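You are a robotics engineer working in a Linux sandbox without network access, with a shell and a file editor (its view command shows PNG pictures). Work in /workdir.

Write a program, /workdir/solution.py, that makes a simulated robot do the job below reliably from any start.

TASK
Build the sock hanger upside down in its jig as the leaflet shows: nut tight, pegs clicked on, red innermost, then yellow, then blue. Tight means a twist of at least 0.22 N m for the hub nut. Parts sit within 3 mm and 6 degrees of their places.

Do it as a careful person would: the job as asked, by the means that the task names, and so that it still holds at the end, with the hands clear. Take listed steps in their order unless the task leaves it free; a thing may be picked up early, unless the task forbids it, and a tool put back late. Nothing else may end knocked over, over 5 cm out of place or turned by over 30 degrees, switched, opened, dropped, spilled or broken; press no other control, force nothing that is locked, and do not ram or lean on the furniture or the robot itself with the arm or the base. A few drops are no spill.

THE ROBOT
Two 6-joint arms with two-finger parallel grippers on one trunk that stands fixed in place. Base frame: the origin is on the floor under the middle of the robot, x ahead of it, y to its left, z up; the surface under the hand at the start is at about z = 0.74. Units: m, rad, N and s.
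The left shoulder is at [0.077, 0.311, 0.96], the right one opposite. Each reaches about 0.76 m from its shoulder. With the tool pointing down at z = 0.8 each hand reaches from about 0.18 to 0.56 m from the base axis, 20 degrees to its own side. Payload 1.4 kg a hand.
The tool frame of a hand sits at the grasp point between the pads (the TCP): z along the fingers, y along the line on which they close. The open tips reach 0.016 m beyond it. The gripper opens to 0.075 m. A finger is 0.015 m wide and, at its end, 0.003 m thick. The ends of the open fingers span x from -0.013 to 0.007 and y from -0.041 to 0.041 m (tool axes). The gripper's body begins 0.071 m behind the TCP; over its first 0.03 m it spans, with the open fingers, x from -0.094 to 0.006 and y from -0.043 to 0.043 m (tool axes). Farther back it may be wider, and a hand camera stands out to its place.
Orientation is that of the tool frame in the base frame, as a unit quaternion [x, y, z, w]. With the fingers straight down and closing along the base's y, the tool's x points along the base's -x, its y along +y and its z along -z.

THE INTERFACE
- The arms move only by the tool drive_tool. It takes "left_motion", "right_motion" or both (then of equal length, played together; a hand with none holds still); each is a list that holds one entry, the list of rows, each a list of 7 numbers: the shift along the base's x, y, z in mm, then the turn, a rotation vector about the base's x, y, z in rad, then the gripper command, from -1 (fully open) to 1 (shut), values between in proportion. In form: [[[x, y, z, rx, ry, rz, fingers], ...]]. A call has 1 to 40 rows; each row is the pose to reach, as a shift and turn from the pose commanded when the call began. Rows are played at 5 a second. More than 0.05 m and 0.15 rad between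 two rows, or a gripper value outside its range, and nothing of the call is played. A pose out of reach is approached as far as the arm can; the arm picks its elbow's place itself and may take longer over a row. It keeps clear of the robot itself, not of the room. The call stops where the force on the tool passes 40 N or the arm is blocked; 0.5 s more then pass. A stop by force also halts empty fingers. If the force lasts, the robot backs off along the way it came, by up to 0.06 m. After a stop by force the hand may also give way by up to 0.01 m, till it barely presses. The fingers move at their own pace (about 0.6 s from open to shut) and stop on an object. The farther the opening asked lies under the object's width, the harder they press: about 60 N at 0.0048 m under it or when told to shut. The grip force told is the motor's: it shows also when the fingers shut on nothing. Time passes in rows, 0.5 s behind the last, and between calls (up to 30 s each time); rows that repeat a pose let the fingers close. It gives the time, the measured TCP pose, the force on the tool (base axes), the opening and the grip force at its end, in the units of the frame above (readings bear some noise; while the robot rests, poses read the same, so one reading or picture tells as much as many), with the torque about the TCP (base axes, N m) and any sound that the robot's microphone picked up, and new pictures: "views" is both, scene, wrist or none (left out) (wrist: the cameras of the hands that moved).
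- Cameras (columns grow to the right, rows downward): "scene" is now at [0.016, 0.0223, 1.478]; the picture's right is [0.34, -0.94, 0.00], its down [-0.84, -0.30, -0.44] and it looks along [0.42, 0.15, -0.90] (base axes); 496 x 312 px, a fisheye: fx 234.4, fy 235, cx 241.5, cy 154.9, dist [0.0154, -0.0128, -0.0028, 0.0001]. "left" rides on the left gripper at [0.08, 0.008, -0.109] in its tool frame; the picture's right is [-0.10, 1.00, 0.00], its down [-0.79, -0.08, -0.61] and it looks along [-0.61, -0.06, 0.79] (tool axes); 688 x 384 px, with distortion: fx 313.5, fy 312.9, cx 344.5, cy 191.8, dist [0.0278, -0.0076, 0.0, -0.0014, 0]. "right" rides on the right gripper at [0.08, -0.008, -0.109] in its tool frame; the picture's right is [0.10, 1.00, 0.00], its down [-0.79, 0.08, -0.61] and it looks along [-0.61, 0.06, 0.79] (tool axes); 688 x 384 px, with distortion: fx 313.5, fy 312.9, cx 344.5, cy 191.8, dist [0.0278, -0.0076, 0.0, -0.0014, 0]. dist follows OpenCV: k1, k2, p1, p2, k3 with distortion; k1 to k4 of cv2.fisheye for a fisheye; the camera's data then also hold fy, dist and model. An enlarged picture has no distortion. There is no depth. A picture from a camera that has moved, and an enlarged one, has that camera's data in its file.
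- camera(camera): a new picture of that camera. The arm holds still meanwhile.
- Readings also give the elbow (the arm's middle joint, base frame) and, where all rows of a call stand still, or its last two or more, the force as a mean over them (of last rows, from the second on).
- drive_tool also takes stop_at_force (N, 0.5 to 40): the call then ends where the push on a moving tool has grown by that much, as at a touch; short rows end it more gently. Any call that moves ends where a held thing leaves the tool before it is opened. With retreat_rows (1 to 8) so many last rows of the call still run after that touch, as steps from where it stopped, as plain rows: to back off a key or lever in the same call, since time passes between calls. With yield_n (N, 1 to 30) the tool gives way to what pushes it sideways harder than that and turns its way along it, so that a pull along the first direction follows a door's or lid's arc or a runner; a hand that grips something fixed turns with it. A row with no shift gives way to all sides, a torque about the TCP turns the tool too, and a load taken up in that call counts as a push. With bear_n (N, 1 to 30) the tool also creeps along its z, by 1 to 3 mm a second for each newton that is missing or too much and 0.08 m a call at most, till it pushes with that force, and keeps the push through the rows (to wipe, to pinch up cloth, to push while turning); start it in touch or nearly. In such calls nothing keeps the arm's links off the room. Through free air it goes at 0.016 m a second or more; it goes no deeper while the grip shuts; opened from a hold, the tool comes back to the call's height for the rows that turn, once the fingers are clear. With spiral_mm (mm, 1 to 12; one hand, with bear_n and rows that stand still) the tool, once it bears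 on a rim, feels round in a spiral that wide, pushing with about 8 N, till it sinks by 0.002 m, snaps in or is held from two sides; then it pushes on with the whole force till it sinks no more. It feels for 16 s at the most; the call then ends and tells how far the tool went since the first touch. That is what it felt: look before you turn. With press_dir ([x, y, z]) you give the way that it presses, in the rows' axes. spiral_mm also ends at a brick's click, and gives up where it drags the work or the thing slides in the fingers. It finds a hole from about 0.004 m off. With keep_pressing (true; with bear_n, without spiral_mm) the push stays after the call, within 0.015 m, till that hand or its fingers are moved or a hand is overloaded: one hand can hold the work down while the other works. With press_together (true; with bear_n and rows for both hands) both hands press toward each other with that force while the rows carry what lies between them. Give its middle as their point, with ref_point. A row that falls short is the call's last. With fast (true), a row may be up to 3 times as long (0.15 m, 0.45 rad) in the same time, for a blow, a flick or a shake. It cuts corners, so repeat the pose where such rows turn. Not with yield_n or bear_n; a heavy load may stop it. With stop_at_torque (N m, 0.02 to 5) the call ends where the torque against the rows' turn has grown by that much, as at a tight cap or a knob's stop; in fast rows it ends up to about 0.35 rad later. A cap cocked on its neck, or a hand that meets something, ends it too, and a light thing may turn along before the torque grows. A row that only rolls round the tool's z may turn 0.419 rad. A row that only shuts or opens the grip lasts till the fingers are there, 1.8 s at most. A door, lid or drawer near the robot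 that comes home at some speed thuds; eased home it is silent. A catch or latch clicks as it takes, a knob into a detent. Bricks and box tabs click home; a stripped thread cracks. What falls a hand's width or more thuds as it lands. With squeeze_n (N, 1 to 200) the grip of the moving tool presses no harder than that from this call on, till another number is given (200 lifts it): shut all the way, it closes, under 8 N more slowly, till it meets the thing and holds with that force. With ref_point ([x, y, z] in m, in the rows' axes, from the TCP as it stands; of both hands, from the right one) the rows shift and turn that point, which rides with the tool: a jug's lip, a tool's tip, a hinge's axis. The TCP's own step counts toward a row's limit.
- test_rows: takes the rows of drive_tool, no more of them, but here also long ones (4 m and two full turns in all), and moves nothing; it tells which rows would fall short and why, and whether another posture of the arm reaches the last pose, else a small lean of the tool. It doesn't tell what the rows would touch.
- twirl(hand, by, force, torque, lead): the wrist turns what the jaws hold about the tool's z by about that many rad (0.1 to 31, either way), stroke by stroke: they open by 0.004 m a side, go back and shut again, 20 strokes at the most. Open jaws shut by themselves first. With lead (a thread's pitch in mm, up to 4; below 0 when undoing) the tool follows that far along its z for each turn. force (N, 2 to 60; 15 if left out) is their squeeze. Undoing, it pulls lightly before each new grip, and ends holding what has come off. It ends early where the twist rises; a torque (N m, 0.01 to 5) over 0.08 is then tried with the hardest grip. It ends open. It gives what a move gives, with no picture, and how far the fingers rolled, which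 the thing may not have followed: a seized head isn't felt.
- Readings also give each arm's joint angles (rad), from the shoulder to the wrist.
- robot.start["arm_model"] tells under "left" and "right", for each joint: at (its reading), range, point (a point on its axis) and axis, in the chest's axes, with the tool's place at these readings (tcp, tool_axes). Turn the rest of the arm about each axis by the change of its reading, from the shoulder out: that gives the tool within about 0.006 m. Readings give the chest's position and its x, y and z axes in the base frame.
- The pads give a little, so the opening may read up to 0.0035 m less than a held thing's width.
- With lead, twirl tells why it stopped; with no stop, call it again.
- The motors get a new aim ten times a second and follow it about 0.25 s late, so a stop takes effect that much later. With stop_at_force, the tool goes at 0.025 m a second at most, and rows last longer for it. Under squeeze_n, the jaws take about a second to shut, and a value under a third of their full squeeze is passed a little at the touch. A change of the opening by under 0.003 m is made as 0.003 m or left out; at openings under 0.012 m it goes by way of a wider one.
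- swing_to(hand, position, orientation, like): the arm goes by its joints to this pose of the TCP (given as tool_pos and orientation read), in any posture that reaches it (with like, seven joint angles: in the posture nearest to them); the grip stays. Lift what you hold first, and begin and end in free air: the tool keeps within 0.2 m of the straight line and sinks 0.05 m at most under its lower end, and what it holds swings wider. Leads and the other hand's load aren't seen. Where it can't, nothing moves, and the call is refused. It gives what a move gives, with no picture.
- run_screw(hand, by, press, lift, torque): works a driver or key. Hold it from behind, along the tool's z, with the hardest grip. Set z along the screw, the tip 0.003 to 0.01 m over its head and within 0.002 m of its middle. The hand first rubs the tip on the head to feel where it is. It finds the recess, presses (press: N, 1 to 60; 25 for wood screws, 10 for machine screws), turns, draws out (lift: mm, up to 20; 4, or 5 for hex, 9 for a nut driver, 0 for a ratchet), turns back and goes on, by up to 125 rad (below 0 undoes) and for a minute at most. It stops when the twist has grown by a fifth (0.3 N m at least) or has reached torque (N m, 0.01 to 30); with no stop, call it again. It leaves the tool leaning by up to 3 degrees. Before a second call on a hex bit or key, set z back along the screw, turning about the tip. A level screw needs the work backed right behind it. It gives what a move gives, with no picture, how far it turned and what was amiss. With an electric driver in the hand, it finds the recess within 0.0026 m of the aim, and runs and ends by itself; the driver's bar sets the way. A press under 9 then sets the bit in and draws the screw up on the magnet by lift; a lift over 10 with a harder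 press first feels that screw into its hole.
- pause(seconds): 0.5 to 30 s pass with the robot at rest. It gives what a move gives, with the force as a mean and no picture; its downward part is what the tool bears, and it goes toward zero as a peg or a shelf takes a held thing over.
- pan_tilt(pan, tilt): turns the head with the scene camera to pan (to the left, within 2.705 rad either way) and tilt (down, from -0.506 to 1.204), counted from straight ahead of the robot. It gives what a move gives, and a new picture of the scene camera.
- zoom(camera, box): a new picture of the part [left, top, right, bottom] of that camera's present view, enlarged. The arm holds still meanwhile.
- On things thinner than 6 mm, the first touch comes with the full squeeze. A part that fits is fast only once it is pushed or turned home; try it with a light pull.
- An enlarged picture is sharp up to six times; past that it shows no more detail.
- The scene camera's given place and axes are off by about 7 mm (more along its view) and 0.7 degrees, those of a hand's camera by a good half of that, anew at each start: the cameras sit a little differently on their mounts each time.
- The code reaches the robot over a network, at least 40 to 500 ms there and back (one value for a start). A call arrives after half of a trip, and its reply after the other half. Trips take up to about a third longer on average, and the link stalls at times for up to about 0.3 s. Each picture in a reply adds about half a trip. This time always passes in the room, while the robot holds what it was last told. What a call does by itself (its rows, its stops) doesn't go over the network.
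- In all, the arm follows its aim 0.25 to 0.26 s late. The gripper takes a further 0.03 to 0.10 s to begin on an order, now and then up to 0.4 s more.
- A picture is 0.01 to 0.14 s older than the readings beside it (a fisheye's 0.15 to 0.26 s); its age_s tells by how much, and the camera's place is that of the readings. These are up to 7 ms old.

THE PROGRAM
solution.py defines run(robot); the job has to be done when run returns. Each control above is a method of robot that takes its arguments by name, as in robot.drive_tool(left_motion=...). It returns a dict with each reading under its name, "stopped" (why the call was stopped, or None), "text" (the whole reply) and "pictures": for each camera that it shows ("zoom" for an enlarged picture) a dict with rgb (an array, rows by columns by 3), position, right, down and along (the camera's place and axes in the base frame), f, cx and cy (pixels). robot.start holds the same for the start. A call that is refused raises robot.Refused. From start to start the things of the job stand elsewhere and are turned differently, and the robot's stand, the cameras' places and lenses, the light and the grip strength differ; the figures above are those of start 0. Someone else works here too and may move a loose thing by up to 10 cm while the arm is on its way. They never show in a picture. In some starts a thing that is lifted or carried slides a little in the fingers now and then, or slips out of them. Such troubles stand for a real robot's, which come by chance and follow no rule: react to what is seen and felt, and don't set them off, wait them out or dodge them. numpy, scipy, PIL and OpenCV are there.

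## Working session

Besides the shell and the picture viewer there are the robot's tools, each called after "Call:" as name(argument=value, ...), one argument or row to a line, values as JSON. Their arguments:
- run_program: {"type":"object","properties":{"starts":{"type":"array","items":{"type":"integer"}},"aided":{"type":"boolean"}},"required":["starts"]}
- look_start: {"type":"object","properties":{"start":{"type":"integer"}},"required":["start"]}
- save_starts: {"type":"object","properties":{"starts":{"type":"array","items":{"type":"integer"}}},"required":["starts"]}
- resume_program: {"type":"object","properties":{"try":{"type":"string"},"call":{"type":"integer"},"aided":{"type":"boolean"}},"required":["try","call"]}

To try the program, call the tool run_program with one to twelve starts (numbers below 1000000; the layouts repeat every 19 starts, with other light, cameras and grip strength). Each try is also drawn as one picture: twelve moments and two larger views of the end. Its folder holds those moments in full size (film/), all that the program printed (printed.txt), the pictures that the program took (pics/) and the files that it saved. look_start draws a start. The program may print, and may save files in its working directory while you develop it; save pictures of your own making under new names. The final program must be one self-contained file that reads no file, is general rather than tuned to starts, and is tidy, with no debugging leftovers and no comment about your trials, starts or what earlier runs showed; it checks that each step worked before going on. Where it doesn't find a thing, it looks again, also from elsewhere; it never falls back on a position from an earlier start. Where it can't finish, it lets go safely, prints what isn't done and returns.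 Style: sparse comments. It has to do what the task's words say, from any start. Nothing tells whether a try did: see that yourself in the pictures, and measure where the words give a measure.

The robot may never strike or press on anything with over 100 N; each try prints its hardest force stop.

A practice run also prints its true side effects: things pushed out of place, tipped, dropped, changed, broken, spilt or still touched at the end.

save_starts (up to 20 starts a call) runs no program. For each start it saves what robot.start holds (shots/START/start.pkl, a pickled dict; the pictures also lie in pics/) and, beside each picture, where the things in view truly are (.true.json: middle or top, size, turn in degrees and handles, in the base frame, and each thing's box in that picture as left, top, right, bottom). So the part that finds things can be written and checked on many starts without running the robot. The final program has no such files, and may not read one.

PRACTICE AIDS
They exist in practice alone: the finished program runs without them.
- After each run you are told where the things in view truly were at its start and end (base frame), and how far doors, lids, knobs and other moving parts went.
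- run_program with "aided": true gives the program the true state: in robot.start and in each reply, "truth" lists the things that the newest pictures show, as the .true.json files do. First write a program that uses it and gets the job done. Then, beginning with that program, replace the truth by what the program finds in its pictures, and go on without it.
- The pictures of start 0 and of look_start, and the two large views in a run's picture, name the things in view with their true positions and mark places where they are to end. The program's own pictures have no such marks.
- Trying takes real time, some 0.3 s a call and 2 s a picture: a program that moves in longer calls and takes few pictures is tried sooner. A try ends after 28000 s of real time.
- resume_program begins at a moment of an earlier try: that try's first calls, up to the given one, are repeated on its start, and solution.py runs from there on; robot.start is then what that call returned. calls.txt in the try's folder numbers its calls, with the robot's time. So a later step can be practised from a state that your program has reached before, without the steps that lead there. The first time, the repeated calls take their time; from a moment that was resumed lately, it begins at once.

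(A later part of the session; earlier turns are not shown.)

```bash
cd /workdir && cat src/f_plan.py src/j_job.py
```

```text
# ---------------------------------------------------------------- keeping clear

CELL = 2 * MM
MAP_CORNER, MAP_SHAPE = np.array([-0.1, -0.9]), (550, 900)
SNUG, CLOSE, WIDE = 2.5 * MM, 8 * MM, 17 * MM
CRUISE = 0.11


def skin(solids, spacing):
    """Points spread over the surfaces of convex solids."""
    points = []
    for solid in solids:
        for a, b, c in solid[ConvexHull(solid).simplices]:
            n = 1 + int(2 * max(np.linalg.norm(b - a), np.linalg.norm(c - a), np.linalg.norm(c - b)) / spacing)
            u, v = np.array([(i, j) for i in range(n + 1) for j in range(n + 1 - i)]).T / n
            points.append(a + np.outer(u, b - a) + np.outer(v, c - a))
    points = np.vstack([np.vstack(solids)] + points)
    return points[np.unique(np.round(points / spacing), axis=0, return_index=True)[1]]


FINGER_SKIN = {s: skin(m.solids, 5 * MM) for s, m in FINGERS.items()}
PALM_SKIN = skin(PALM.solids + [s * MM for s in (box(66, 96, -22, 22, -126, -94), box(0, 80, -14, 14, -140, -112),
                                                 lathe([(42, -140), (42, -215)], -44, 0, 12))], 14 * MM)
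# The robot keeps this much around the hand off its own trunk.
GUARD = skin([box(-110, 0, -62, 62, -85, -46) * MM, box(-20, 24, -40, 40, -20, 16) * MM], 16 * MM)


def hand_skin(opening):
    return np.vstack([FINGER_SKIN[s] + [0, s * opening / 2, 0] for s in (1, -1)] + [PALM_SKIN])


def trunk_gap(hand, q, points):
    """The room to spare between the robot's trunk and points that ride on the tool."""
    X = apply(hand.chain.forward(q)[0], np.vstack([points, GUARD]))
    if X[:, 0].min() < 0.2:
        X = np.vstack([X, apply(hand.tool(q), points)])
    X = X[X[:, 0] < 0.2, None]
    return np.linalg.norm(np.maximum(0, np.maximum(TRUNK[:, 0] - X, X - TRUNK[:, 1])), axis=2).min(initial=0.04) - 8 * MM


def raise_heights(heights, solid):
    planes = ConvexHull(solid).equations
    low = np.clip(((solid.min(0)[:2] - MAP_CORNER) / CELL).astype(int), 0, MAP_SHAPE)
    high = np.clip(((solid.max(0)[:2] - MAP_CORNER) / CELL).astype(int) + 2, 0, MAP_SHAPE)
    window = heights[low[0]:high[0], low[1]:high[1]]
    cells = (np.moveaxis(np.indices(window.shape), 0, 2) + low) * CELL + MAP_CORNER
    nz = np.where(np.abs(planes[:, 2]) < 1e-4, 1e-4, planes[:, 2])
    z = -(cells @ planes[:, :2].T + planes[:, 3] - 0.5 * CELL * np.hypot(planes[:, 0], planes[:, 1])) / nz
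    top, bottom = z[..., nz > 0].min(2), z[..., nz < 0].max(2)
    np.maximum(window, np.where(top > bottom, np.minimum(top, solid[:, 2].max()), 0), out=window)


class Room:
    """The height of whatever stands at each spot of the table."""

    def __init__(self, solids):
        heights = np.full(MAP_SHAPE, TABLE)
        for solid in solids:
            raise_heights(heights, solid)
        self.maps = {}
        for margin, over in ((SNUG, 0.8 * MM), (CLOSE, CLOSE), (WIDE, 1.3 * WIDE)):
            disc = cv2.getStructuringElement(cv2.MORPH_ELLIPSE, (2 * int(round(margin / CELL)) + 1,) * 2)
            self.maps[margin] = cv2.dilate(heights.astype(np.float32), disc) + over

    def depth(self, points, margin):
        """How far the points would have to rise to keep the margin."""
        i, j = np.clip(((points[:, :2] - MAP_CORNER) / CELL + 0.5).astype(int), 0, np.array(MAP_SHAPE) - 1).T
        return (self.maps[margin][i, j] - points[:, 2]).max()

    def meet(self, eye, ray):
        """Where a ray comes down on the table, or on what stands there."""
        return next((X for X in eye + np.outer(np.arange(0.1, 1.4, 0.004), ray) if self.depth(X[None], SNUG) > -8 * MM), eye + 1.4 * ray)

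    def route(self, hand, goal, points):
        """Joint way points to the goal on which the points, riding on the tool, stay clear; or None."""
        start = hand.q
        fixed = inv(hand.chain.forward(goal + hand.bent(goal))[0]) @ inv(twist(hand.x[hand.BASE])) @ hand.tool(goal)
        base, bend = twist(hand.x[hand.BASE]), hand.bent(goal)
        spots = [hand.tool(q)[:2, 3] for q in (start, goal)]

        def clear(q, floor, near):
            T = base @ hand.chain.forward(q + bend)[0] @ fixed
            X = apply(T, points)
            ends = min(np.linalg.norm((q - e) * JOINT_LEVERS) for e in (start, goal))
            aside = min(np.linalg.norm(T[:2, 3] - spot) for spot in spots)
            margin, gap = (WIDE, 0.012) if ends > 3.5 * near else (CLOSE, 0.002) if ends > near else (SNUG, -0.0075)
            return (X[:, 2].min() > TABLE + min(floor, 1.5 * (aside - 0.04))
                    and self.depth(X, margin) < 0 and trunk_gap(hand, q, points) > gap)

        def passable(path, *care):
            for a, b in zip(path, path[1:]):
                n = 2 + int(np.linalg.norm((b - a) * JOINT_LEVERS) / 0.008)
                if not all(clear(q, *care) for q in a + np.outer(rng.permutation(n) + 0.5, b - a) / n):
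                    return False
            return True

        def exits(q):
            outs = [[]] + [[hand.shifted(q, [0.05, 0, 0.02])]] * int(trunk_gap(hand, hand.shifted(q, 0.04 * UP), points) < 0.015)
            return [out + [hand.shifted([q, *out][-1], lift * UP)] for lift in (0, 0.03, 0.06, 0.1, 0.15, 0.22) for out in outs]

        rng, ups, downs = np.random.default_rng(1), exits(start), [way[::-1] for way in exits(goal)]
        paths = [[start, *up, *down, goal] for up, down in product(ups, downs)]
        for _ in range(300):
            via = hand.shifted(start + (goal - start) * rng.uniform(0.2, 0.8) + rng.normal(0, 0.2, 6), rng.uniform(0, 0.2) * UP)
            if hand.chain.slack(via) > 0.01:
                paths.append([start, *ups[rng.integers(len(ups) - 2)], via, *downs[rng.integers(len(downs) - 2)], goal])
        paths.sort(key=lambda p: np.linalg.norm(np.diff(p, axis=0) * JOINT_LEVERS, axis=1).sum() + 0.1 * len(p))
        cares = (CRUISE, 0.015), (CRUISE, 0.04), (0, 0.04), (0, 0.1)
        return next((p[1:] for care in cares for p in paths if passable(p, *care)), None)


# ---------------------------------------------------------------- ways to hold the parts

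class Grasp:
    """The tool's pose in a part's frame, the width between the pads, and how much wider they open (mm).

    Pads that close askew turn the part; seated is the grasp that they then have."""

    def __init__(self, T, width, spare, cost=0.0, seated=None):
        self.T, self.width, self.cost, self.seated = T, width * MM, cost, seated or self
        self.opening = min(FULL_OPEN, (width + spare) * MM)

    def fits(self, model):
        return all(model.distance(apply(T, hand_skin(w))).min() > 0.7 * MM
                   for T, w in ((self.seated.T, self.width + 3 * MM), (self.T, self.opening)))


def fan(at, bearing, width, depth, tilts, spare=14, cost=0.0, roll=0, skew=None):
    """Grasps that lean about a closing line through `at`, which lies `depth` from the tips (mm and degrees)."""
    def tool(tilt, about_x=0, about_z=0):
        line = pose(np.array(at) * MM) @ turn(x=roll * DEG) @ turn(z=(bearing + about_z - 90) * DEG) @ turn(x=about_x * DEG)
        return line @ turn(y=np.pi + tilt * DEG) @ shift(z=(depth - 16) * MM)

    if skew is None:
        return [Grasp(tool(tilt), width, spare, cost + (tilt / 50) ** 2) for tilt in tilts]
    return [Grasp(tool(tilt, *skew), width, spare, cost + np.abs(skew).sum() / 15, Grasp(tool(tilt), width, 8)) for tilt in tilts]


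def fitting(grasps):
    return {model: [g for g in options if g.fits(model)] for model, options in grasps.items()}


TILTS, SLANTS, SIDEWAYS = np.arange(-60, 61, 7.5), np.arange(30, 61, 7.5), np.arange(45, 136, 15)
ARM_SPOTS = (-38, 0), (-10, 0.2), (20, 0.6), (45, 1.0)
GRASPS = fitting({
    HOOK: [g for a, side in product(np.arange(-60, 61, 15), (0, 180))
           for g in fan((0, 0, 21), a + side, 8, 6, np.arange(-90, 91, 7.5), spare=16, cost=(a * DEG) ** 2)],
    HUB: [g for a in (0, -15, 15) for g in fan((0, 0, 10), 45 + a, 64, 4.5, TILTS, cost=abs(a) / 25)],
    NUT: fan((0, 0, 13.5), 0, 32, 6, TILTS, spare=18),
    ARM: [g for (x, cost), side in product(ARM_SPOTS, (90, -90)) for g in fan((x, 0, 8), side, 14, 3, TILTS, cost=cost)],
    PEG: fan((0, 0, 55), 0, 14, 8, TILTS) + fan((0, 0, 56), 90, 12, 8, TILTS, cost=0.3)
    + [g for s in (1, -1) for g in fan((0, -2 * s, 54), 0, 14, 3, s * SLANTS, cost=2) + fan((s, 0, 54), 90, 12, 3, s * SLANTS, cost=2)]})
# These only serve to lay a part down elsewhere.
MAKESHIFTS = fitting({
    ARM: [g for x, side, roll in product((-72, -60, -45, 0, 45, 60, 72), (90, -90), (-20, -10, 0, 10, 20)) for tilt in TILTS
          for g in fan((x, 0, 9), side, 14, 2.5, [tilt], 14, 0.5 + abs(x) / 50 + (tilt / 50) ** 2, skew=(roll, 0))]
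    + [g for x, side, roll, skew in product((-42, 2, 47), (90, -90), (-90, 90), (0, -15, 15))
       for g in fan((x, -3.5 * np.sign(roll), 6), side, 12, 3, TILTS[2:-2:2], cost=abs(x) / 50, roll=roll, skew=(skew, 0))],
    PEG: [g for s, skew in product((1, -1), product((0, -22, 22), repeat=2))
          for g in fan((0, -s, 57), 0, 14, 4, s * SIDEWAYS, 16, 2, skew=skew) + fan((0, 0, 57), 90, 12, 4, s * SIDEWAYS, 16, 2, skew=skew)]
    + [g for a in range(0, 360, 20) for g in fan((0, 0, 6), a, 14, 3.5, SIDEWAYS, 12, 3, skew=(0, 0))]})
SYMMETRY = {HOOK: 1, HUB: 4, NUT: 24, ARM: 1, PEG: 2}
SKINS = {model: skin(model.solids, 4 * MM) for model in GRASPS}


def alike(model, T):
    return [T @ turn(z=-2 * np.pi * k / SYMMETRY[model]) for k in range(SYMMETRY[model])]


def clearing(room, empty, loaded, way, least):
    """How far the hand and its load go along the way to be well clear: inf if hemmed in, None if they meet something."""
    if way[2] > 0.999:
        far = max(least, room.depth(loaded, CLOSE) + 0.012)
        return far if far < 0.14 else np.inf
    for far in np.arange(0.005, 0.1, 0.005):
        if room.depth((loaded if far > 0.012 else empty) + far * way, SNUG) > 1.5 * MM:
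            return None
        if far * way[2] >= 0.7 * least and room.depth(loaded + far * way, CLOSE) < -0.008:
            return far
    return np.inf


def station(hand, room, T, grasp, model, rise=0.03, slack=0.06):
    """Whether the hand can work with the part at T: returns a cost and the shift to where it comes in from, or None."""
    tool = T @ grasp.T
    if tool[2, 2] > -0.3:
        return None
    points = hand_skin(grasp.opening)
    empty = apply(tool, points)
    q = hand.solve(tool, slack=slack) if room.depth(empty, SNUG) < (0 if slack else 2 * MM) else None
    need = 3 * MM if slack else -4 * MM
    if q is None or trunk_gap(hand, q, points) < need:
        return None
    loaded = np.vstack([empty, apply(T, SKINS[model])])
    for way in [unit(UP - tool[2, 1] * tool[:3, 1])] + [-tool[:3, 2]] * int(loaded[:, 2].min() < TABLE + 0.01):
        far = clearing(room, empty, loaded, way, rise)
        if far is None:
            continue
        away = (rise if far == np.inf else far) * way
        above = hand.solve(pose(away) @ tool, q, slack=slack / 2)
        gap = -1 if above is None else min(trunk_gap(hand, k, points) for k in (q, (q + above) / 2, above))
        if gap >= need:
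            left = min(hand.chain.slack(q), hand.chain.slack(above) + 0.03)
            upper = empty[points[:, 2] < -0.02]
            risks = room.depth(upper, CLOSE) > 0, room.depth(upper, WIDE) > 0, far == np.inf, gap < 0.012
            return 0.12 / (left + 0.05) + np.dot(risks, (0.8, 0.2, 3, 1)), away
    return None


# ---------------------------------------------------------------- planning the moves

class Seat:
    """How a part goes on: its mouth engages so many mm above its place, and the hand comes in from `rise` mm above."""

    def __init__(self, mouth, lift, rise, tolerance, doubt):
        self.mouth, self.lift, self.rise = np.array(mouth) * MM, lift * MM, rise * MM
        self.tolerance, self.doubt = np.array(tolerance), spread(*doubt)


SEATS = {HOOK: Seat((0, 0, -63), 63, 80, (1.2, 0.7, 2.5, 1, 1.5, 1), (0.8, 0.6, 0.15, 0.2, 0.2, 1)),
         HUB: Seat((0, 0, 0), 28, 44, (0.45, 0.45, 2, 1, 1, 0.8), (0.7, 0.7, 0.15, 0.3, 0.3, 2)),
         ARM: Seat((ARM_HOLE, 0, 0), 10, 28, (0.5, 0.5, 2, 1.2, 0.8, 0.5), (0.5, 0.5, 0.15, 0.4, 0.1, 0.2)),
         NUT: Seat((0, 0, 0), 12, 30, (0.45, 0.45, 2, 0.8, 0.8, 10), (0.5, 0.5, 0.3, 0.3, 0.3, 1)),
         PEG: Seat((0, 0, 0), 9, 26, (0.5, 0.5, 2, 1.2, 1.2, 1.5), (0.5, 0.5, 0.3, 0.5, 0.5, 2))}
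Way = namedtuple('Way', 'cost away which')


def cheapest(options):
    return min(options, key=lambda option: option[0])


class Planner(Seeker):
    def __init__(self, robot):
        super().__init__(robot)
        self.tried, self.target = Counter(), None
        self.rng = np.random.default_rng(0)

    def holds(self, model, makeshift=False):
        return list(product(self.hands, GRASPS[model] + MAKESHIFTS.get(model, []) * makeshift))

    def stations(self, room, model, poses, holds, rise=0.03):
        """The best way for each hand and grasp that can serve one of the poses."""
        found = {}
        for hand, grasp in holds:
            ways = [Way(*way, k) for k, T in enumerate(poses) for way in [station(hand, room, T, grasp, model, rise)] if way]
            if ways:
                found[hand, grasp] = cheapest(ways)
        return found

    def picks(self, thing, makeshift=False, without=()):
        ways = self.stations(self.room(thing, *without), thing.model, alike(thing.model, thing.T), self.holds(thing.model, makeshift))
        return {hold: way._replace(cost=way.cost + hold[1].cost + 0.5 * self.tried[hold] ** 2) for hold, way in ways.items()}

    def blind(self, hand, grasp, model):
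        """Whether the hand's camera misses the mouth of a part that is held this way."""
        back = inv(grasp.T @ hand.lens)
        X = apply(back, [SEATS[model].mouth - 0.004 * UP])
        return abs(X[0, 1] / X[0, 2]) > 0.58 or not unhidden(X, [(m, back @ grasp.T @ T) for m, T in hand.parts(grasp.width)])[0]

    def choose(self, things, puts):
        """Pairs things with places, whose stations are given; returns the next thing, place, hold and pick, or None."""
        picks = [self.picks(t) for t in things]
        costs, holds = np.full((len(picks), len(puts)), 50.0), {}
        for (i, pick), (j, put) in product(enumerate(picks), enumerate(puts)):
            for hold in filter(put.get, pick):
                cost = pick[hold].cost + put[hold].cost + 0.7 * self.blind(*hold, things[i].model)
                if cost < costs[i, j]:
                    costs[i, j], holds[i, j] = cost, hold
        pairs = [p for p in zip(*linear_sum_assignment(costs)) if p in holds]
        if not pairs:
            return None
        i, j = min(pairs, key=lambda p: (holds[p][0] is not self.active, -costs[p]))
        return things[i], j, holds[i, j], picks[i][holds[i, j]]

    def take(self, thing, hold, way):
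        thing.T = alike(thing.model, thing.T)[way.which]
        self.tried[hold] += 1
        self.target = thing
        self.use(hold[0])
        self.pick(hold[0], thing, hold[1])

    def free_spots(self, thing, room, count):
< truncated lines 285-366 >
...Job(Planner):
    def prepare(self):
        for hand in self.hands:
            self.find_fingers(hand)
            hand.follow([PARKED])
        self.first_survey()
        for hand in self.hands[::-1]:
            self.use(hand)
            self.calibrate(hand)
        if any(self.missing().values()):
            self.survey_again()

    # ------------------------------------------------------------ where the parts go

    def on_stem(self, z, yaw):
        return flat(*apply(self.named('hook', True)[0].T, [0, 0, 0.03])[:2], z, yaw)

    def arm_place(self, hub, k):
        cradle = apply(self.jig.T @ quarter(k), [0.16, 0, 0])
        pins = [apply(hub.T @ quarter(j), np.array([HUB_PIN, 0, 14]) * MM) for j in range(4)]
        pin = min(pins, key=lambda p: np.linalg.norm(p - cradle))
        return flat(*pin[:2], ARM_LEVEL, np.arctan2(*(cradle - pin)[1::-1])) @ shift(x=-ARM_HOLE * MM)

    def peg_place(self, arm, stud, k):
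        return flat(*apply(arm.T, np.array([stud, 0, 20]) * MM)[:2], TOP_LEVEL, yaw_of(arm.T)) @ quarter(k)

    def places(self, name):
        """For each place of such a part: the part under it, and functions that give its equivalent poses."""
        yaws = yaw_of(self.jig.T) + np.arange(4) * np.pi / 2
        if name == 'hook':
            return [(None, [partial(flat, *self.jig.T[:2, 3], HOOK_LEVEL, yaw) for yaw in yaws[::2]])]
        if name == 'hub':
            return [(hook, [partial(self.on_stem, HUB_LEVEL, yaw) for yaw in yaws]) for hook in self.named('hook', True)]
        if name == 'arm':
            return [(hub, [partial(self.arm_place, hub, k)]) for hub in self.named('hub', True) for k in range(4)]
        if name == 'nut':
            poses = [partial(self.on_stem, TOP_LEVEL, yaw_of(T)) for T in alike(NUT, np.eye(4))]
            return [(hook, poses) for hook in self.named('hook', True)]
        stud = STUDS[PEG_COLOURS.index(name.split()[0])]
        return [(arm, [partial(self.peg_place, arm, stud, k) for k in (0, 2)]) for arm in self.named('arm', True)]

    # ------------------------------------------------------------ putting a part on

    def look_at_seat(self, hand, base, close=None):
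        """Measures the part that the next one goes on."""
        if base is None:
            self.look(hand, [], [], close)
            return
        body = Body(base.model, base.T, base.doubt)
        self.look(hand, [body], [base], close)
        if body.match > 0.45:
            base.T, base.doubt = body.T, body.post + 0.05 * SEATS[base.model].doubt

    def engage(self, hand, place, base, away):
        """Brings the held part's mouth onto what it goes on, and presses it home."""
        thing, room = hand.held, self.room()
        model, seat = thing.model, SEATS[thing.model]
        for attempt, hop in enumerate(HOPS):
            def aim(ease):
                if not station(hand, room, place(), Grasp(inv(thing.in_hand), thing.grasp.width / MM, 6), model, seat.rise, 0):
                    raise Trouble(f'the {thing.name} has slid too far in the fingers')
                return self.aim_at(hand, shift(*np.array(hop) * MM) @ place(), seat.mouth, seat.lift, (3 + ease) * MM, ease * seat.tolerance)

            if base:
                base.doubt = SEATS[base.model].doubt
            spot = apply(shift(z=seat.lift) @ place(), seat.mouth)
            if attempt < 2:
                hover = pose(away) @ place()
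                peep = attempt or model in (HUB, NUT)
                self.carry(hand, self.peephole(hand, hover, spot) if peep else hover)
                self.look_at_seat(hand, base, apply(hand.tool(), [0, 0, 0.03]) if model is HOOK else spot if peep else None)
            aim(3)
            for _ in range(3):
                self.look_at_seat(hand, base, spot)
                if aim(1) < 4:
                    break
            self.sink(hand, place(), seat.mouth, seat.lift - 4 * MM)
            if self.click_on(hand, place()) if model is PEG else self.slide_on(hand, place()):
                return
            log('  MISSED')  # DEBUG
            self.back_off(hand, max(0.012, seat.lift + 6 * MM - self.height(hand, place(), seat.mouth)) * UP)
        raise Trouble(f'the {thing.name} would not go on')

    def slide_on(self, hand, goal):
        model = hand.held.model
        seat = SEATS[model]
        sunk = seat.lift - self.press(hand, goal, seat.mouth, seat.lift - 6 * MM, 2)
        if model is NUT:
            return sunk > 2.3 * MM
        return sunk > 3.5 * MM and self.press(hand, goal, seat.mouth, 0, 3) < 4.5 * MM

    def click_on(self, hand, goal):
        for force, height in ((7, 3), (14, -2), (21, -2), (27, -2), (33, -2)):
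            left = self.press(hand, goal, np.zeros(3), height * MM, force)
            aside = np.linalg.norm(self.offset(hand, goal)[:2])
            if 'snap' in hand.reply['text']:
                return True
            if aside > 4 * MM or left > (5.5 if aside > 1.7 * MM else 7.9 if force < 10 else 6.5) * MM:
                return False
        return left < 0

    def sits(self, thing, goal):
        off = np.abs(untwist(inv(goal) @ thing.T)) / np.repeat([MM, DEG], 3)
        return (off < [3.5, 3.5, 4 if thing.model is HOOK else 2.2, 4.5, 4.5, 360 if thing.model is NUT else 6]).all()

    def check(self, hand, thing, goal):
        """Looks whether a part that has been let go sits in its place; in doubt, from other sides too."""
        centre, bodies, stands = apply(goal, thing.model.centre), [], [None]
        for q in stands:
            if q is not None:
                self.go(hand, q)
            body = Body(thing.model, goal, spread(1, 1, 2, 2, 2, 3))
            self.look(hand, [body], [thing], centre)
            off, thing.T = untwist(inv(goal) @ body.T), body.T
            log('  PLACED', thing.name, mmdeg(off), round(body.match, 2), round(body.seen), truth(thing))  # DEBUG
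            if body.match > 0.45 and self.sits(thing, goal):
                sure = SEATS[thing.model].doubt * 4
                thing.T, thing.fixed = goal @ twist(sure @ np.linalg.solve(sure + body.post, off) * [1, 1, 0, 0, 0, 1]), True
                return
            bodies.append(body)
            if q is None:
                stands += self.viewpoints(hand, goal[:3, 3] + 0.01 * UP, 0.22, 2)
        body = max(bodies, key=lambda b: b.match)
        thing.T = body.T
        raise (Trouble if body.match > 0.55 else Lost)(f'the {thing.name} does not sit in its place')

    def mount(self, name, places):
        model, things = KINDS[name].model, self.named(name, False)
        astray = [t for t in things if t.T[2, 3] > HOOK_LEVEL - 0.01]
        for thing, (_, poses) in product(astray, places):
            if model is not NUT and any(self.sits(thing, f()) for f in poses):
                thing.fixed = True
                return
        room = self.room(*astray)
        puts = [self.sweeps(room, [f() for f in poses]) if model is NUT else
                self.stations(room, model, [f() for f in poses], self.holds(model), SEATS[model].rise) for _, poses in places]
        things = astray or things
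        plan = self.choose(things, puts)
        if plan is None:
            self.target = things[0]
            if not (any(self.detour(thing, puts) for thing in things) or any(map(self.make_room, things))):
                raise Lost(f'the {name} lies where it cannot be taken')
            return
        thing, j, hold, pick = plan
        hand, put, (base, poses) = hold[0], puts[j][hold], places[j]
        first, span = put.which if model is NUT else (put.which, 0)
        place = poses[first]
        log('MOUNT', name, hand.side, 'from', thing.T[:2, 3] / MM, 'to', place()[:2, 3] / MM, 'costs %.1f %.1f' % (pick.cost, put.cost), 'at', hold[1].T[:3, 3] / MM, 'tilt', round(np.arccos(-hold[1].T[2, 2]) / DEG))  # DEBUG
        if model is NUT and astray and np.linalg.norm(thing.T[:2, 3] - place()[:2, 3]) < 3 * MM and lean_of(thing.T) < 5 * DEG:
            thing.T, thing.grasp = flat(*thing.T[:3, 3], yaw_of(place())), hold[1]
            self.use(hand)
            self.reach(hand, thing, thing.grasp)
        else:
            self.take(thing, hold, pick)
            self.engage(hand, place, base, put.away)
            thing.fixed = model is PEG and 'snap' in hand.reply['text']
            self.let_go(hand)
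            self.tried[hold] -= 1
        if model is NUT:
            self.screw_down(hand, thing, yaw_of(place()), span)
        self.back_off(hand, 0.035 * UP)
        if thing.fixed:
            thing.T = place()
        else:
            self.check(hand, thing, place())

    # ------------------------------------------------------------ the nut

    def sweeps(self, room, poses):
        """Ways to work the nut; each tells at which pose its stroke begins, and how long that is."""
        found = {}
        for hand, grasp in self.holds(NUT):
            ways = [station(hand, room, T, grasp, NUT, SEATS[NUT].rise) for T in poses] * 2
            rolls = [way and hand.solve(T @ grasp.T)[5] for way, T in zip(ways, poses * 2)]
            options = [Way(max(w[0] for w in ways[k:k + n + 1]) + 20 / n, ways[k][1], (k, n * 2 * np.pi / len(poses)))
                       for k, n in product(range(len(poses)), range(3, 13))
                       if all(ways[k:k + n + 1]) and np.abs(np.diff(rolls[k:k + n + 1])).max() < 1]
            if options:
                found[hand, grasp] = cheapest(options)
        return found

    def arc(self, hand, nut, yaws, drop=0.0):
        """Joint way points that take the fingers round the nut."""
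        path, q = [], hand.q
        for yaw, z in np.linspace((yaws[0], 0), (yaws[1], -drop), 2 + int(abs(yaws[1] - yaws[0]) / 0.055)):
            q = hand.solve(flat(*nut.T[:3, 3] + z * UP, yaw) @ nut.grasp.T, q, slack=-0.02)
            if q is None:
                raise Trouble('a pose is out of reach')
            path.append(q)
        return path

    def come_round(self, hand, nut, yaw, span, to):
        """Opens the fingers, which stand somewhere on the stroke, and turns them to another yaw."""
        middle = yaw - span / 2
        now = middle + wrap(yaw_of(hand.tool() @ inv(nut.grasp.T)) - middle)
        log('  stroke', round((yaw - now) / DEG), 'opening', hand.opening, mmdeg(untwist(inv(flat(*nut.T[:3, 3], now)) @ hand.tool() @ inv(nut.grasp.T))))  # DEBUG
        hand.relax()
        hand.set_grip(nut.grasp.opening, squeeze_n=200)
        hand.follow(self.arc(hand, nut, (now, to)), 0.04)

    def tighten(self, hand, nut, yaw, span):
        """Turns on in small steps with the hardest grip, till the wrist's give shows the twist."""
        hand.align(np.eye(4), flat(*nut.T[:3, 3], yaw) @ nut.grasp.T, (1, 1, 1.2, 1.5, 1.5, 5), 4)
        hand.set_grip(0)
        path = self.arc(hand, nut, (yaw, yaw - span))
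        for before, q in zip(path, path[1:]):
            lead = hand.leading(np.where(np.abs(q - before) > 0.004, q - before, 0))
            hand.play([q + lead] * 2)
            torque = STIFFNESS[5] * abs(q[5] - hand.q[5])
            log('  twist', round(torque, 2), hand.reply[hand.side + '_wrist_torque'], hand.opening)  # DEBUG
            if torque > NUT_TWIST:
                return True
        return False

    def screw_down(self, hand, nut, yaw, span):
        nut.T = self.on_stem(min(nut.T[2, 3], TOP_LEVEL + 8 * MM), 0)
        last = np.inf
        for stroke in range(int(70 / span)):
            drop = min(PITCH * span / (2 * np.pi), nut.T[2, 3] - TOP_LEVEL)
            hand.set_grip(0, squeeze_n=14)
            stopped = hand.follow(self.arc(hand, nut, (yaw, yaw - span), drop), 0.033, push=-2.5 * UP, stop_at_torque=0.1)
            nut.T[2, 3] -= drop
            self.come_round(hand, nut, yaw, span, yaw)
            if stopped or stroke % 3 == 0:
                body = Body(NUT, nut.T, spread(1, 1, 3, 2, 2, 1))
                self.look(hand, [body], [nut], nut.T[:3, 3])
                if body.match < 0.4 or lean_of(body.T) > 5 * DEG:
                    self.back_off(hand, 0.035 * UP)
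                    raise Lost('the nut did not stay on the stem')
                z = body.T[2, 3]
                log('  nut z', round((z - TOP_LEVEL) / MM, 2), truth(nut))  # DEBUG
                nut.T = flat(*body.T[:2, 3], max(z, TOP_LEVEL), 0)
                if z < TOP_LEVEL + 1.2 * MM and (stopped or z > last - 0.4 * MM):
                    tight = self.tighten(hand, nut, yaw, min(span, 0.9))
                    if tight:
                        hand.relax()
                        hand.set_grip(nut.grasp.opening)
                        return
                    self.come_round(hand, nut, yaw, span, yaw)
                last = z
        raise Trouble('the nut does not get tight')

    # ------------------------------------------------------------ the whole of it

    def free_hand(self):
        """Returns whether something had to be laid down."""
        held = self.active and self.active.held
        if held:
            self.put_aside(self.active)
        return bool(held)

    def mount_all(self, name):
        troubles = []
        for _ in range(PARTS[name] + 14):
            places = [(base, poses) for base, poses in self.places(name)
                      if all(np.linalg.norm(t.T[:2, 3] - poses[0]()[:2, 3]) > 0.01 for t in self.named(name, True))]
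            if not places:
                return
            try:
                if self.free_hand() or troubles and isinstance(troubles[-1], Lost):
                    self.survey_again(self.target if len(troubles) % 2 == 0 else None)
                if not self.named(name, False):
                    self.survey_again()
                if not self.named(name, False):
                    raise Hopeless(f'no {name} was found')
                self.mount(name, places)
                troubles = []
            except Trouble as trouble:
                troubles.append(trouble)
                log('TROUBLE', type(trouble).__name__, trouble)  # DEBUG
            save(self, self.robot.calls)  # DEBUG
        raise Hopeless(troubles[-1] if troubles else f'a {name} could not be brought to its place')

    def stand_clear(self):
        for _ in range(3):
            try:
                self.free_hand()
                return self.use(None)
            except (Trouble, self.robot.Refused) as trouble:
                print(f'While clearing the hands: {trouble}.')


def run(robot):
    robot = Counted(robot)  # DEBUG
    job = Job(robot)
    try:
        job.prepare()
        save(job, robot.calls)  # DEBUG
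        for name in PARTS:
            job.mount_all(name)
        print('The sock hanger is built.')
    except (Trouble, Hopeless, robot.Refused) as trouble:
        left = [f'{n - len(job.named(name, True))} x {name}' for name, n in PARTS.items() if len(job.named(name, True)) < n]
        print(f'Stopped because {trouble}. Not fitted: {", ".join(left)}.')
    job.stand_clear()
    last_look(job)  # DEBUG
```

```bash
cd /workdir && (timeout 570 python3 feas.py -v runs/027_start13 > /tmp/f13.txt 2>&1 &) ; (for r in runs/014_start5 runs/014_start6 runs/027_start14 runs/027_start16 runs/028_start17 runs/028_start18; do python3 feas.py $r; done > /tmp/frest.txt 2>&1 &) ; cat src/h_hold.py src/z_debug.py
```

```text
# ---------------------------------------------------------------- picking up and putting down

def in_frame(cov, frame, T):
    """A covariance of the pose T, given along the axes of another frame."""
    return moved_spread(cov, inv(T) @ frame)


def draw_from(rng, cov, scale=1.0):
    return twist(scale * rng.multivariate_normal(np.zeros(6), cov))


def surprise(T, prior, cov):
    v = untwist(inv(prior) @ T)
    return v @ np.linalg.solve(cov, v)


def slipping(thing, mm, degrees):
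    """How a held thing may have shifted: it slides along the pads, and a round one rolls between them."""
    cov = in_frame(spread(mm, 0.3, mm, 0.5, degrees, 0.5), shift(z=0.009), thing.in_hand)
    return cov + spread(0, 0, 0, 0, 0, min(2 * degrees, 20) * (thing.model in (HOOK, HUB)))


class Handler(Cell):
    def look(self, hand, subjects, movers, close=None, rough=False):
        """Fits the camera, the subjects (bodies that stand for the movers) and what the hand holds to new pictures."""
        pictures = [hand.picture()]
        expected, cov = hand.camera()[0], hand.camera_spread()
        if close is not None:
            pictures.append(hand.picture(apply(inv(expected), close), 2.6))
        bodies = subjects + [self.structure(*movers), self.fingers(hand, weight=0), self.others(hand.tool()[:3, 3], *movers)]
        held = self.find_held(hand, pictures, expected, bodies) if hand.held else None
        bodies += [held] if held else []
        best, rng, scores = None, np.random.default_rng(0), []
        for attempt in range(12):
            scale = min(1, 0.5 * max(0, attempt - 1))
            camera = expected @ draw_from(rng, cov, 1.5 * scale)
            for b in subjects:
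                b.T = b.prior @ draw_from(rng, b.cov, scale)
                if rough:
                    self.slide_body(pictures[0], camera, bodies, b, 45)
            if rough or attempt:
                camera = fit(pictures[:1], camera, 2 * cov, bodies, (24, 18, 12, 9), expected)[0]
            camera, seen_cov = fit(pictures, camera, cov, bodies, (10, 7, 5, 4, 3, 3), expected)
            shown = [b for b in bodies if b.seen > 15]
            scores.append(sum((b.match - 0.3) * b.seen for b in shown) - 0.3 * surprise(camera, expected, cov))
            if scores[-1] == max(scores):
                best = camera, seen_cov, [dict(vars(b)) for b in bodies]
            if all(b.match > 0.62 for b in shown) or sum(s > 0.97 * max(scores) for s in scores) > 2:
                break
        camera, seen_cov, states = best
        for b, state in zip(bodies, states):
            vars(b).update(state)
        log('  look', mmdeg(untwist(inv(expected) @ camera)), ' '.join(f'{b.match:.2f}/{b.seen:.0f}' for b in bodies if b.weight), attempt,  # DEBUG
            *[mmdeg(untwist(inv(b.prior) @ b.T)) for b in subjects])  # DEBUG
        for p in pictures: show(p, camera, bodies, 'look')  # DEBUG
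        if all(b.match > 0.45 for b in bodies if b.seen > 15):
            hand.learn(camera, seen_cov)
        if held:
            log('    held', mmdeg(untwist(inv(hand.held.in_hand) @ hand.lens @ held.T)), 'sd', mmdeg(np.sqrt(np.diag(held.post))))  # DEBUG
            hand.held.in_hand = hand.lens @ held.T
        return pictures, camera, bodies

    def slide_body(self, picture, camera, bodies, body, span):
        """Shifts a body, level, to where its edges fit best."""
        centre = np.mean([apply(body.T @ T, m.centre) for m, T in body.parts], axis=0)
        ray = camera[:3, :3] @ apply(inv(camera @ slide(picture, camera, bodies, [body], span)), centre)
        body.T = pose(camera[:3, 3] + ray * (centre[2] - camera[2, 3]) / ray[2] - centre) @ body.T

    def find_held(self, hand, pictures, camera, bodies):
        """The held thing as a body that rides with the camera; it is searched for if it has slid."""
        thing = hand.held
        rng, found = np.random.default_rng(0), []
        for attempt in range(25):
            size = min(attempt, 6)
            body = Body(thing.model, inv(hand.lens) @ thing.in_hand, slipping(thing, 1 + 1.5 * size, 2 + 3 * size), rides=True)
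            around = [body, self.fingers(hand, weight=0)]
            if attempt:
                body.T = body.prior @ draw_from(rng, body.cov, 0.7 * (attempt > 1))
                fit(pictures[:1], camera, np.eye(6), around, (30, 22, 16, 12, 9))
            fit(pictures, camera, np.eye(6), around, (10, 7, 5, 4, 3))
            odd = np.sqrt(surprise(body.T, body.prior, slipping(thing, 5, 10)))
            found.append((body.match * body.seen / (body.seen + 8) - 0.03 * odd, body))
            if found[-1][0] > 0.55:
                break
        body = max(found, key=lambda f: f[0])[1]
        if attempt: log('    slid?', attempt, round(body.match, 2), round(found[0][1].match, 2))  # DEBUG
        return body

    def find_loose(self, hand, thing, rough):
        """Looks at a thing from close by; a peg in a rack is found by way of its rack."""
        group = [t for t in self.things if thing.rack and thing.rack in (t, t.rack)] or [thing]
        centre = np.mean([apply(t.T, t.model.centre) for t in group], axis=0)
        level = thing.rack or thing.kind.at_rest(thing.T) is not None
        frame = pose(np.r_[centre[:2], TABLE] if level else centre)
        doubt = spread(*[10 if rough else 2] * 2, *((0.3, 0.2, 0.2) if level else (1, 2, 2)), 3 if rough else 2)
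        body = Body([(t.model, inv(frame) @ t.T) for t in group], frame, doubt)
        pictures, camera, bodies = self.look(hand, [body], group, rough=rough)
        if body.match < 0.45 and (rough or body.seen > 15):
            raise Lost(f'the {thing.name} is not where it was')
        for t in group:
            t.T = body.T @ inv(frame) @ t.T
        if rough and thing.model is ARM and lean_of(thing.T) < 0.3:
            self.check_arm(thing, body.match, pictures[0], camera, bodies[2:])

    def check_arm(self, arm, match, picture, camera, around):
        """An arm looks much the same end for end, or shifted by a stud."""
        def merit(T, edges):
            hole = apply(inv(camera) @ T, np.array([ARM_HOLE, 0, 12]) * MM)
            return edges + 0.3 * np.clip(hole_darkness(picture, camera, T), 0, 0.5) * picture.holds(picture.project(hole), 15)[0]

        rivals = [Body(ARM, arm.T @ shift(x=x * MM) @ turn(z=a), spread(8, 1, 1, 0.3, 0.3, 0.3))
                  for x, a in product(range(-90, 91, 15), (0, np.pi))]
        for rival in rivals:
            fit([picture], camera, EXACT, [rival] + around, (12, 7, 4))
        best = max(rivals, key=lambda b: (merit(b.T, b.match) - 0.4) * b.seen)
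        if np.linalg.norm(untwist(inv(arm.T) @ best.T) * [1, 1, 1, 0.1, 0.1, 0.1]) > 6 * MM \
                and merit(best.T, best.match) > merit(arm.T, match) + 0.05:
            log('  RIVAL', mmdeg(untwist(inv(arm.T) @ best.T)), best.match, match)  # DEBUG
            arm.T = best.T
            raise Trouble('an arm lies otherwise than it seemed')

    def move(self, hand, *goals, pace=0.015):
        path = hand.line(*goals)
        if path is None:
            raise Trouble('a pose is out of reach')
        if hand.follow(path, pace):
            raise Lost(f'the {hand.side} arm was stopped on its way')

    def way_in(self, hand, thing, grasp):
        way = station(hand, self.room(thing), thing.T, grasp, thing.model, slack=0)
        if way is None:
            raise Trouble(f'the {thing.name} cannot be taken as planned')
        return way[1]

    def approach(self, hand, thing, grasp):
        """Comes over the thing, looking first from a height at which nothing can be in the way."""
        hover, points = pose(self.way_in(hand, thing, grasp)) @ thing.T @ grasp.T, hand_skin(grasp.opening)
        lack, room = max(0, TABLE + CRUISE - apply(hover, points)[:, 2].min()), self.room()
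        low = hand.solve(hover, slack=-0.1)
        lookouts = hand.solve(hover @ shift(z=lack / hover[2, 2]), slack=0.02), hand.shifted(low, lack * UP)
        self.go(hand, next((q for q in lookouts if q is not None and trunk_gap(hand, q, points) > 4 * MM
                            and room.depth(apply(hand.tool(q), points), CLOSE) < 0), low))
        self.find_loose(hand, thing, True)
        hover = pose(self.way_in(hand, thing, grasp)) @ thing.T @ grasp.T
        if np.linalg.norm(hover[:3, 3] - hand.tool()[:3, 3]) > 0.04:
            self.go(hand, hand.solve(hover, slack=-0.1))
            self.find_loose(hand, thing, False)

    def reach(self, hand, thing, grasp):
        """Brings the open fingers around a thing; returns the way back."""
        hand.grip = 1 - 2 * grasp.opening / FULL_OPEN
        self.approach(hand, thing, grasp)
        away = self.way_in(hand, thing, grasp)
        self.move(hand, pose(away - 0.008 * unit(away)) @ thing.T @ grasp.T, thing.T @ grasp.T)
        log('  down', mmdeg(untwist(inv(thing.T @ grasp.T) @ hand.tool())))  # DEBUG
        for _ in range(3):
            hand.align(np.eye(4), thing.T @ grasp.T, (1.5, 1.0, 1.3, 2, 2, 2), 6)
            self.find_loose(hand, thing, False)
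            miss = untwist(inv(thing.T @ grasp.T) @ hand.tool())
            log('  at grasp', mmdeg(miss), hand.nudges)  # DEBUG
            if np.abs(miss[:3]).max() < (2.5 if grasp.cost < 2 else 1.6) * MM:
                break
        return away

    def pick(self, hand, thing, grasp):
        away = self.reach(hand, thing, grasp)
        hand.set_grip(0)
        off = untwist(inv(hand.tool()) @ thing.T @ grasp.T) * [1, 0, 1, 0, 1, 0]
        log('  gripped', hand.opening / MM, mmdeg(off))  # DEBUG
        if abs(hand.opening + 1.2 * MM - grasp.width) > 3.5 * MM:
            hand.set_grip(grasp.opening)
            self.back_off(hand, away)
            raise Lost(f'the {thing.name} was not caught')
        self.things.remove(thing)
        thing.grasp, thing.in_hand, thing.rack = grasp.seated, twist(off) @ inv(grasp.seated.T), None
        hand.held = thing
        self.back_off(hand, away)
        mishap(self, hand)  # DEBUG

    def carry(self, hand, goal):
        self.go(hand, hand.solve(goal @ inv(hand.held.in_hand), slack=0))

    def peephole(self, hand, hover, spot):
        """The nearest pose to the hovering one from which neither the hand nor its load hides the spot."""
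        thing, room = hand.held, self.room()
        points = np.vstack([hand_skin(hand.opening), apply(thing.in_hand, SKINS[thing.model])])
        marks = spot + np.vstack([circle(5, 0, n=6), circle(5, -9, n=6)]) * MM
        for far, way, rise in product((0, 0.012, 0.024, 0.036, 0.05), np.arange(8) * np.pi / 4, (0, 0.02)):
            T = shift(far * np.cos(way), far * np.sin(way), rise) @ hover
            tool = T @ inv(thing.in_hand)
            back = inv(tool @ hand.lens)
            X = apply(back, marks)
            placed = [(thing.model, back @ T)] + [(m, back @ tool @ offset) for m, offset in hand.parts()]
            if (np.abs(X[:, :2] / X[:, 2:]) < (0.9, 0.56)).all() and unhidden(X, placed).all() \
                    and room.depth(apply(tool, points), CLOSE) < 0 and hand.solve(tool, hand.q) is not None:
                return T
        return hover

    def aim_at(self, hand, goal, mouth, lift, gap, tolerance):
        """Holds the thing's mouth a gap over where it will engage, on the arc along which the shoulder lowers it."""
        target = shift(z=lift) @ goal @ pose(mouth)
        way = hand.sinking(target[:3, 3])[0]
        frame = pose(target[:3, 3] - gap * way, turn(*np.cross(UP, -unit(way)))[:3, :3] @ goal[:3, :3])
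        point = hand.held.in_hand @ pose(mouth, goal[:3, :3].T @ frame[:3, :3])
        before = untwist(inv(frame) @ hand.tool() @ point)
        if np.linalg.norm(before[:2]) > 8 * MM:
            self.move(hand, shift(z=0.008) @ frame @ inv(point), frame @ inv(point), pace=0.012)
        elif np.linalg.norm(before[:3]) > 5 * MM:
            self.move(hand, frame @ inv(point), pace=0.012)
        hand.align(point, frame, tolerance, 10)
        log('  aim', mmdeg(before), '->', mmdeg(untwist(inv(frame) @ hand.tool() @ point)), hand.nudges)  # DEBUG
        return np.abs(before / np.repeat([MM, DEG], 3) / tolerance).max()

    def offset(self, hand, goal):
        return untwist(inv(goal) @ hand.tool() @ hand.held.in_hand)

    def height(self, hand, goal, mouth):
        return apply(hand.tool() @ hand.held.in_hand, mouth)[2] - apply(goal, mouth)[2]

    def sink(self, hand, goal, mouth, height):
        """Lowers the held thing by the shoulder alone till its mouth is so high over the goal, or meets something."""
        q = hand.q.copy()
        q[1] += hand.sinking(apply(hand.tool() @ hand.held.in_hand, mouth))[1] * (self.height(hand, goal, mouth) - height)
        rest, push = hand.leading(np.zeros(6)), hand.leading(np.eye(6)[1])
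        first = hand.q + rest + 0.8 * (push - rest)
        hand.play([first + (q + push - first) * k / 4 for k in (0, 1, 2, 3, 4, 4)])
        log('  sunk', mmdeg(self.offset(hand, goal)), hand.force)  # DEBUG

    def press(self, hand, goal, mouth, height, force):
        hand.push(shift(z=height) @ goal @ inv(hand.held.in_hand), apply(goal, mouth), -force * UP)
        log('  pressed', force, mmdeg(self.offset(hand, goal)), hand.force)  # DEBUG
        return self.height(hand, goal, mouth)

    def let_go(self, hand):
        thing = hand.held
        hand.relax()
        thing.T, hand.held = hand.tool() @ thing.in_hand, None
        self.things.append(thing)
        hand.set_grip(thing.grasp.opening)

    def lay_down(self, hand, T, away):
        thing = hand.held
        self.carry(hand, pose(away) @ T)
        self.look(hand, [], [], apply(hand.tool(), [0, 0, 0.02]))
        lack = TABLE + MM - apply(T @ inv(thing.in_hand), hand_skin(hand.opening))[:, 2].min()
        T = shift(z=max(0, lack)) @ T
        self.move(hand, shift(z=4 * MM) @ T @ inv(thing.in_hand))
        hand.align(thing.in_hand, shift(z=3 * MM) @ T, (4, 4, 3, 2, 2, 2), 2)
        self.press(hand, T, inv(thing.in_hand)[:3, 3], 0, 1)
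        self.let_go(hand)
        self.back_off(hand, away)
import pickle,json,time,os
np.set_printoptions(precision=2, suppress=True, linewidth=200)
def mmdeg(v): return np.round(np.array(v)/np.repeat([MM,DEG],3),2)
CAP=[5400]; DROPS={}; SHOWN=[0]; ROBOT=[None]; T_REAL=time.time()
def overlay(picture,camera,bodies):
    im=picture.rgb[:,:,::-1].copy()
    ws=[b.weight for b in bodies]
    for b in bodies: b.weight=1
    for b,e,w in zip(bodies,edge_points(picture,camera,bodies),ws):
        b.weight=w
        if not len(e): continue
        M=b.in_camera(camera); d=e[:,3:6]*e[:,6:]*.25
        for p,q in zip(picture.project(apply(M,e[:,:3]-d)),picture.project(apply(M,e[:,:3]+d))):
            cv2.line(im,tuple((p*16).astype(int)),tuple((q*16).astype(int)),(0,255,0) if b.cov is not None else (255,0,255) if w else (200,200,0),1,cv2.LINE_AA,4)
    return im
def _ids():
    ids={id(m):k for k,m in dict(JIG=JIG,HOOK=HOOK,HUB=HUB,ARM=ARM,NUT=NUT,PEG=PEG,RACK=RACK,PALM=PALM).items()}
    ids.update({id(m):f'F{k}' for k,m in FINGERS.items()})
    ids.update({id(k):'K'+n for n,k in KINDS.items()})
    return ids
def dump(o,path):
    ids=_ids()
    class P(pickle.Pickler):
        def persistent_id(s,o):
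            if isinstance(o,type) and globals().get(o.__name__) is o and o.__module__==Job.__module__: return 'C'+o.__name__
            if isinstance(o,Counted): return 'ROBOT0'
            if isinstance(o,Picture): return 'P%d'%getattr(o,'index',-1)
            if isinstance(o,dict) and 'pictures' in o: return 'D%f'%o.get('clock',0)
            return ids.get(id(o))
    with open(path,'wb') as f: P(f).dump(o)
def undump(path,robot=None,pic=lambda k:k):
    class U(pickle.Unpickler):
        def persistent_load(s,k):
            if k=='ROBOT0': return robot
            if k in globals(): return globals()[k]
            return KINDS[k[1:]] if k[0]=='K' else FINGERS[int(k[1:])] if k[0]=='F' else pic(int(k[1:])) if k[0]=='P' else {'clock':float(k[1:])} if k[0]=='D' else globals()[k[1:]]
    return U(open(path,'rb')).load()
def show(picture,camera,bodies,name):
    SHOWN[0]+=1
    os.makedirs('d',exist_ok=True)
    dump((picture,camera,bodies),f'd/{SHOWN[0]:03d}.pkl')
def log(*a):
    with open('log.txt','a') as f: print(f'[{ROBOT[0].calls if ROBOT[0] else 0}/{SHOWN[0]}]',*a,file=f)
def trace(hand,steps,options):
    with open('trace.txt','a') as f: print(json.dumps(dict(call=ROBOT[0].calls,side=hand.side,aims=np.round(steps[-4:],4).tolist(),n=len(steps),q0=hand.before.round(4).tolist(),q=hand.q.round(4).tolist(),f=hand.force.tolist(),tq=hand.reply[hand.side+'_wrist_torque'],grip=hand.grip,op=hand.opening,t=hand.reply['clock'],o=str(options),held=hand.held.name if hand.held else '',by=__import__('sys')._getframe(2).f_code.co_name)),file=f)
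def truth(thing=None,near=None):
    L=[t for t in ROBOT[0].truth if thing is None or thing.name.split()[-1] in t['name'].split()[-1]]
    if not L: return ''
    c=apply(thing.T,thing.model.centre) if near is None else near
    t=min(L,key=lambda t:np.linalg.norm(t['centre']-c)); return f"TRUE {t['centre']} yaw {t['yaw']} tilt {t['tilt']} mine {np.round(c*1000,1)}"
def save(job,name):
    dump(job,f'state_{name}.pkl'); log('SAVED',name,'call',job.robot.calls,'sim',job.robot.clock,'real',round(time.time()-T_REAL),'cpu',round(time.process_time()))
def restore(robot,path):
    job=undump(path,robot); job.robot=robot
    for h in job.hands: h.robot=robot
    return job
class Counted:
    def __init__(s,r,calls=0): s.r=r; s.calls=calls; s.start=r.start; s.Refused=r.Refused; s.truth=[]; s.clock=0; s.pics=0; ROBOT[0]=s
    def __getattr__(s,k):
        f=getattr(s.r,k)
        def g(**a):
            if time.time()-T_REAL>CAP[0]: CAP[0]+=400; raise Hopeless('debug time cap')
            x=f(**a); s.calls+=1; s.clock=x.get('clock',s.clock)
            if x.get('truth'): s.truth=x['truth']['things'] if isinstance(x['truth'],dict) else x['truth']
            for p in x.get('pictures',{}).values(): p['index']=s.pics; s.pics+=1; open('npics','w').write(str(s.pics))
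            t=[l for l in x.get('text','').split('\n') if l and not l.startswith(('clock','left_','right_','chest','head','left joints','right joints'))]
            if t and k not in ('camera','zoom','pan_tilt'): log('    TEXT',k,t)
            return x
        return g
def show_survey(survey,things):
    im=overlay(survey.view,survey.camera,[Body(t.model,t.T) for t in things])
    cv2.imwrite(f'survey_{ROBOT[0].calls}.jpg',im)
def last_look(job):
    job.robot.pan_tilt(pan=0.0,tilt=1.05)
    p=Picture(job.robot.camera(camera='scene')['pictures']['scene']); u,v=p.project(apply(inv(p.told),job.jig.T[:3,3]+.11*UP))[0].astype(int).tolist()
    cv2.imwrite('end.jpg',job.robot.zoom(camera='scene',box=[u-65,v-60,u+65,v+60])['pictures']['zoom']['rgb'][:,:,::-1])
    save(job,'end')
def keep_views(kind,views,spot):
    dump((kind,[(v.pictures,v.camera,v.hiders,v.evidence.astype(np.float16),v.ray) for v in views],spot),f'views_{ROBOT[0].calls}.pkl')
def mishap(job,hand):
    thing=hand.held; plan=DROPS.get(thing.name)
    if not plan or getattr(thing,'seen_by_test',0) or (thing.model is PEG and lean_of(thing.T)>.1) or (thing.model is PEG and thing.T[2,3]<TABLE+.008): return
    if not plan.pop(0): return
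    rng=np.random.default_rng(job.robot.calls)
    job.back_off(hand,np.r_[rng.normal(0,.004,2),rng.uniform(0,.045)])
    log('TESTDROP',thing.name,hand.tool()[:3,3]/MM)
    hand.held=None; hand.set_grip(min(FULL_OPEN,thing.grasp.width+.008)); job.back_off(hand,.04*UP)
    raise Lost('test drop')
```

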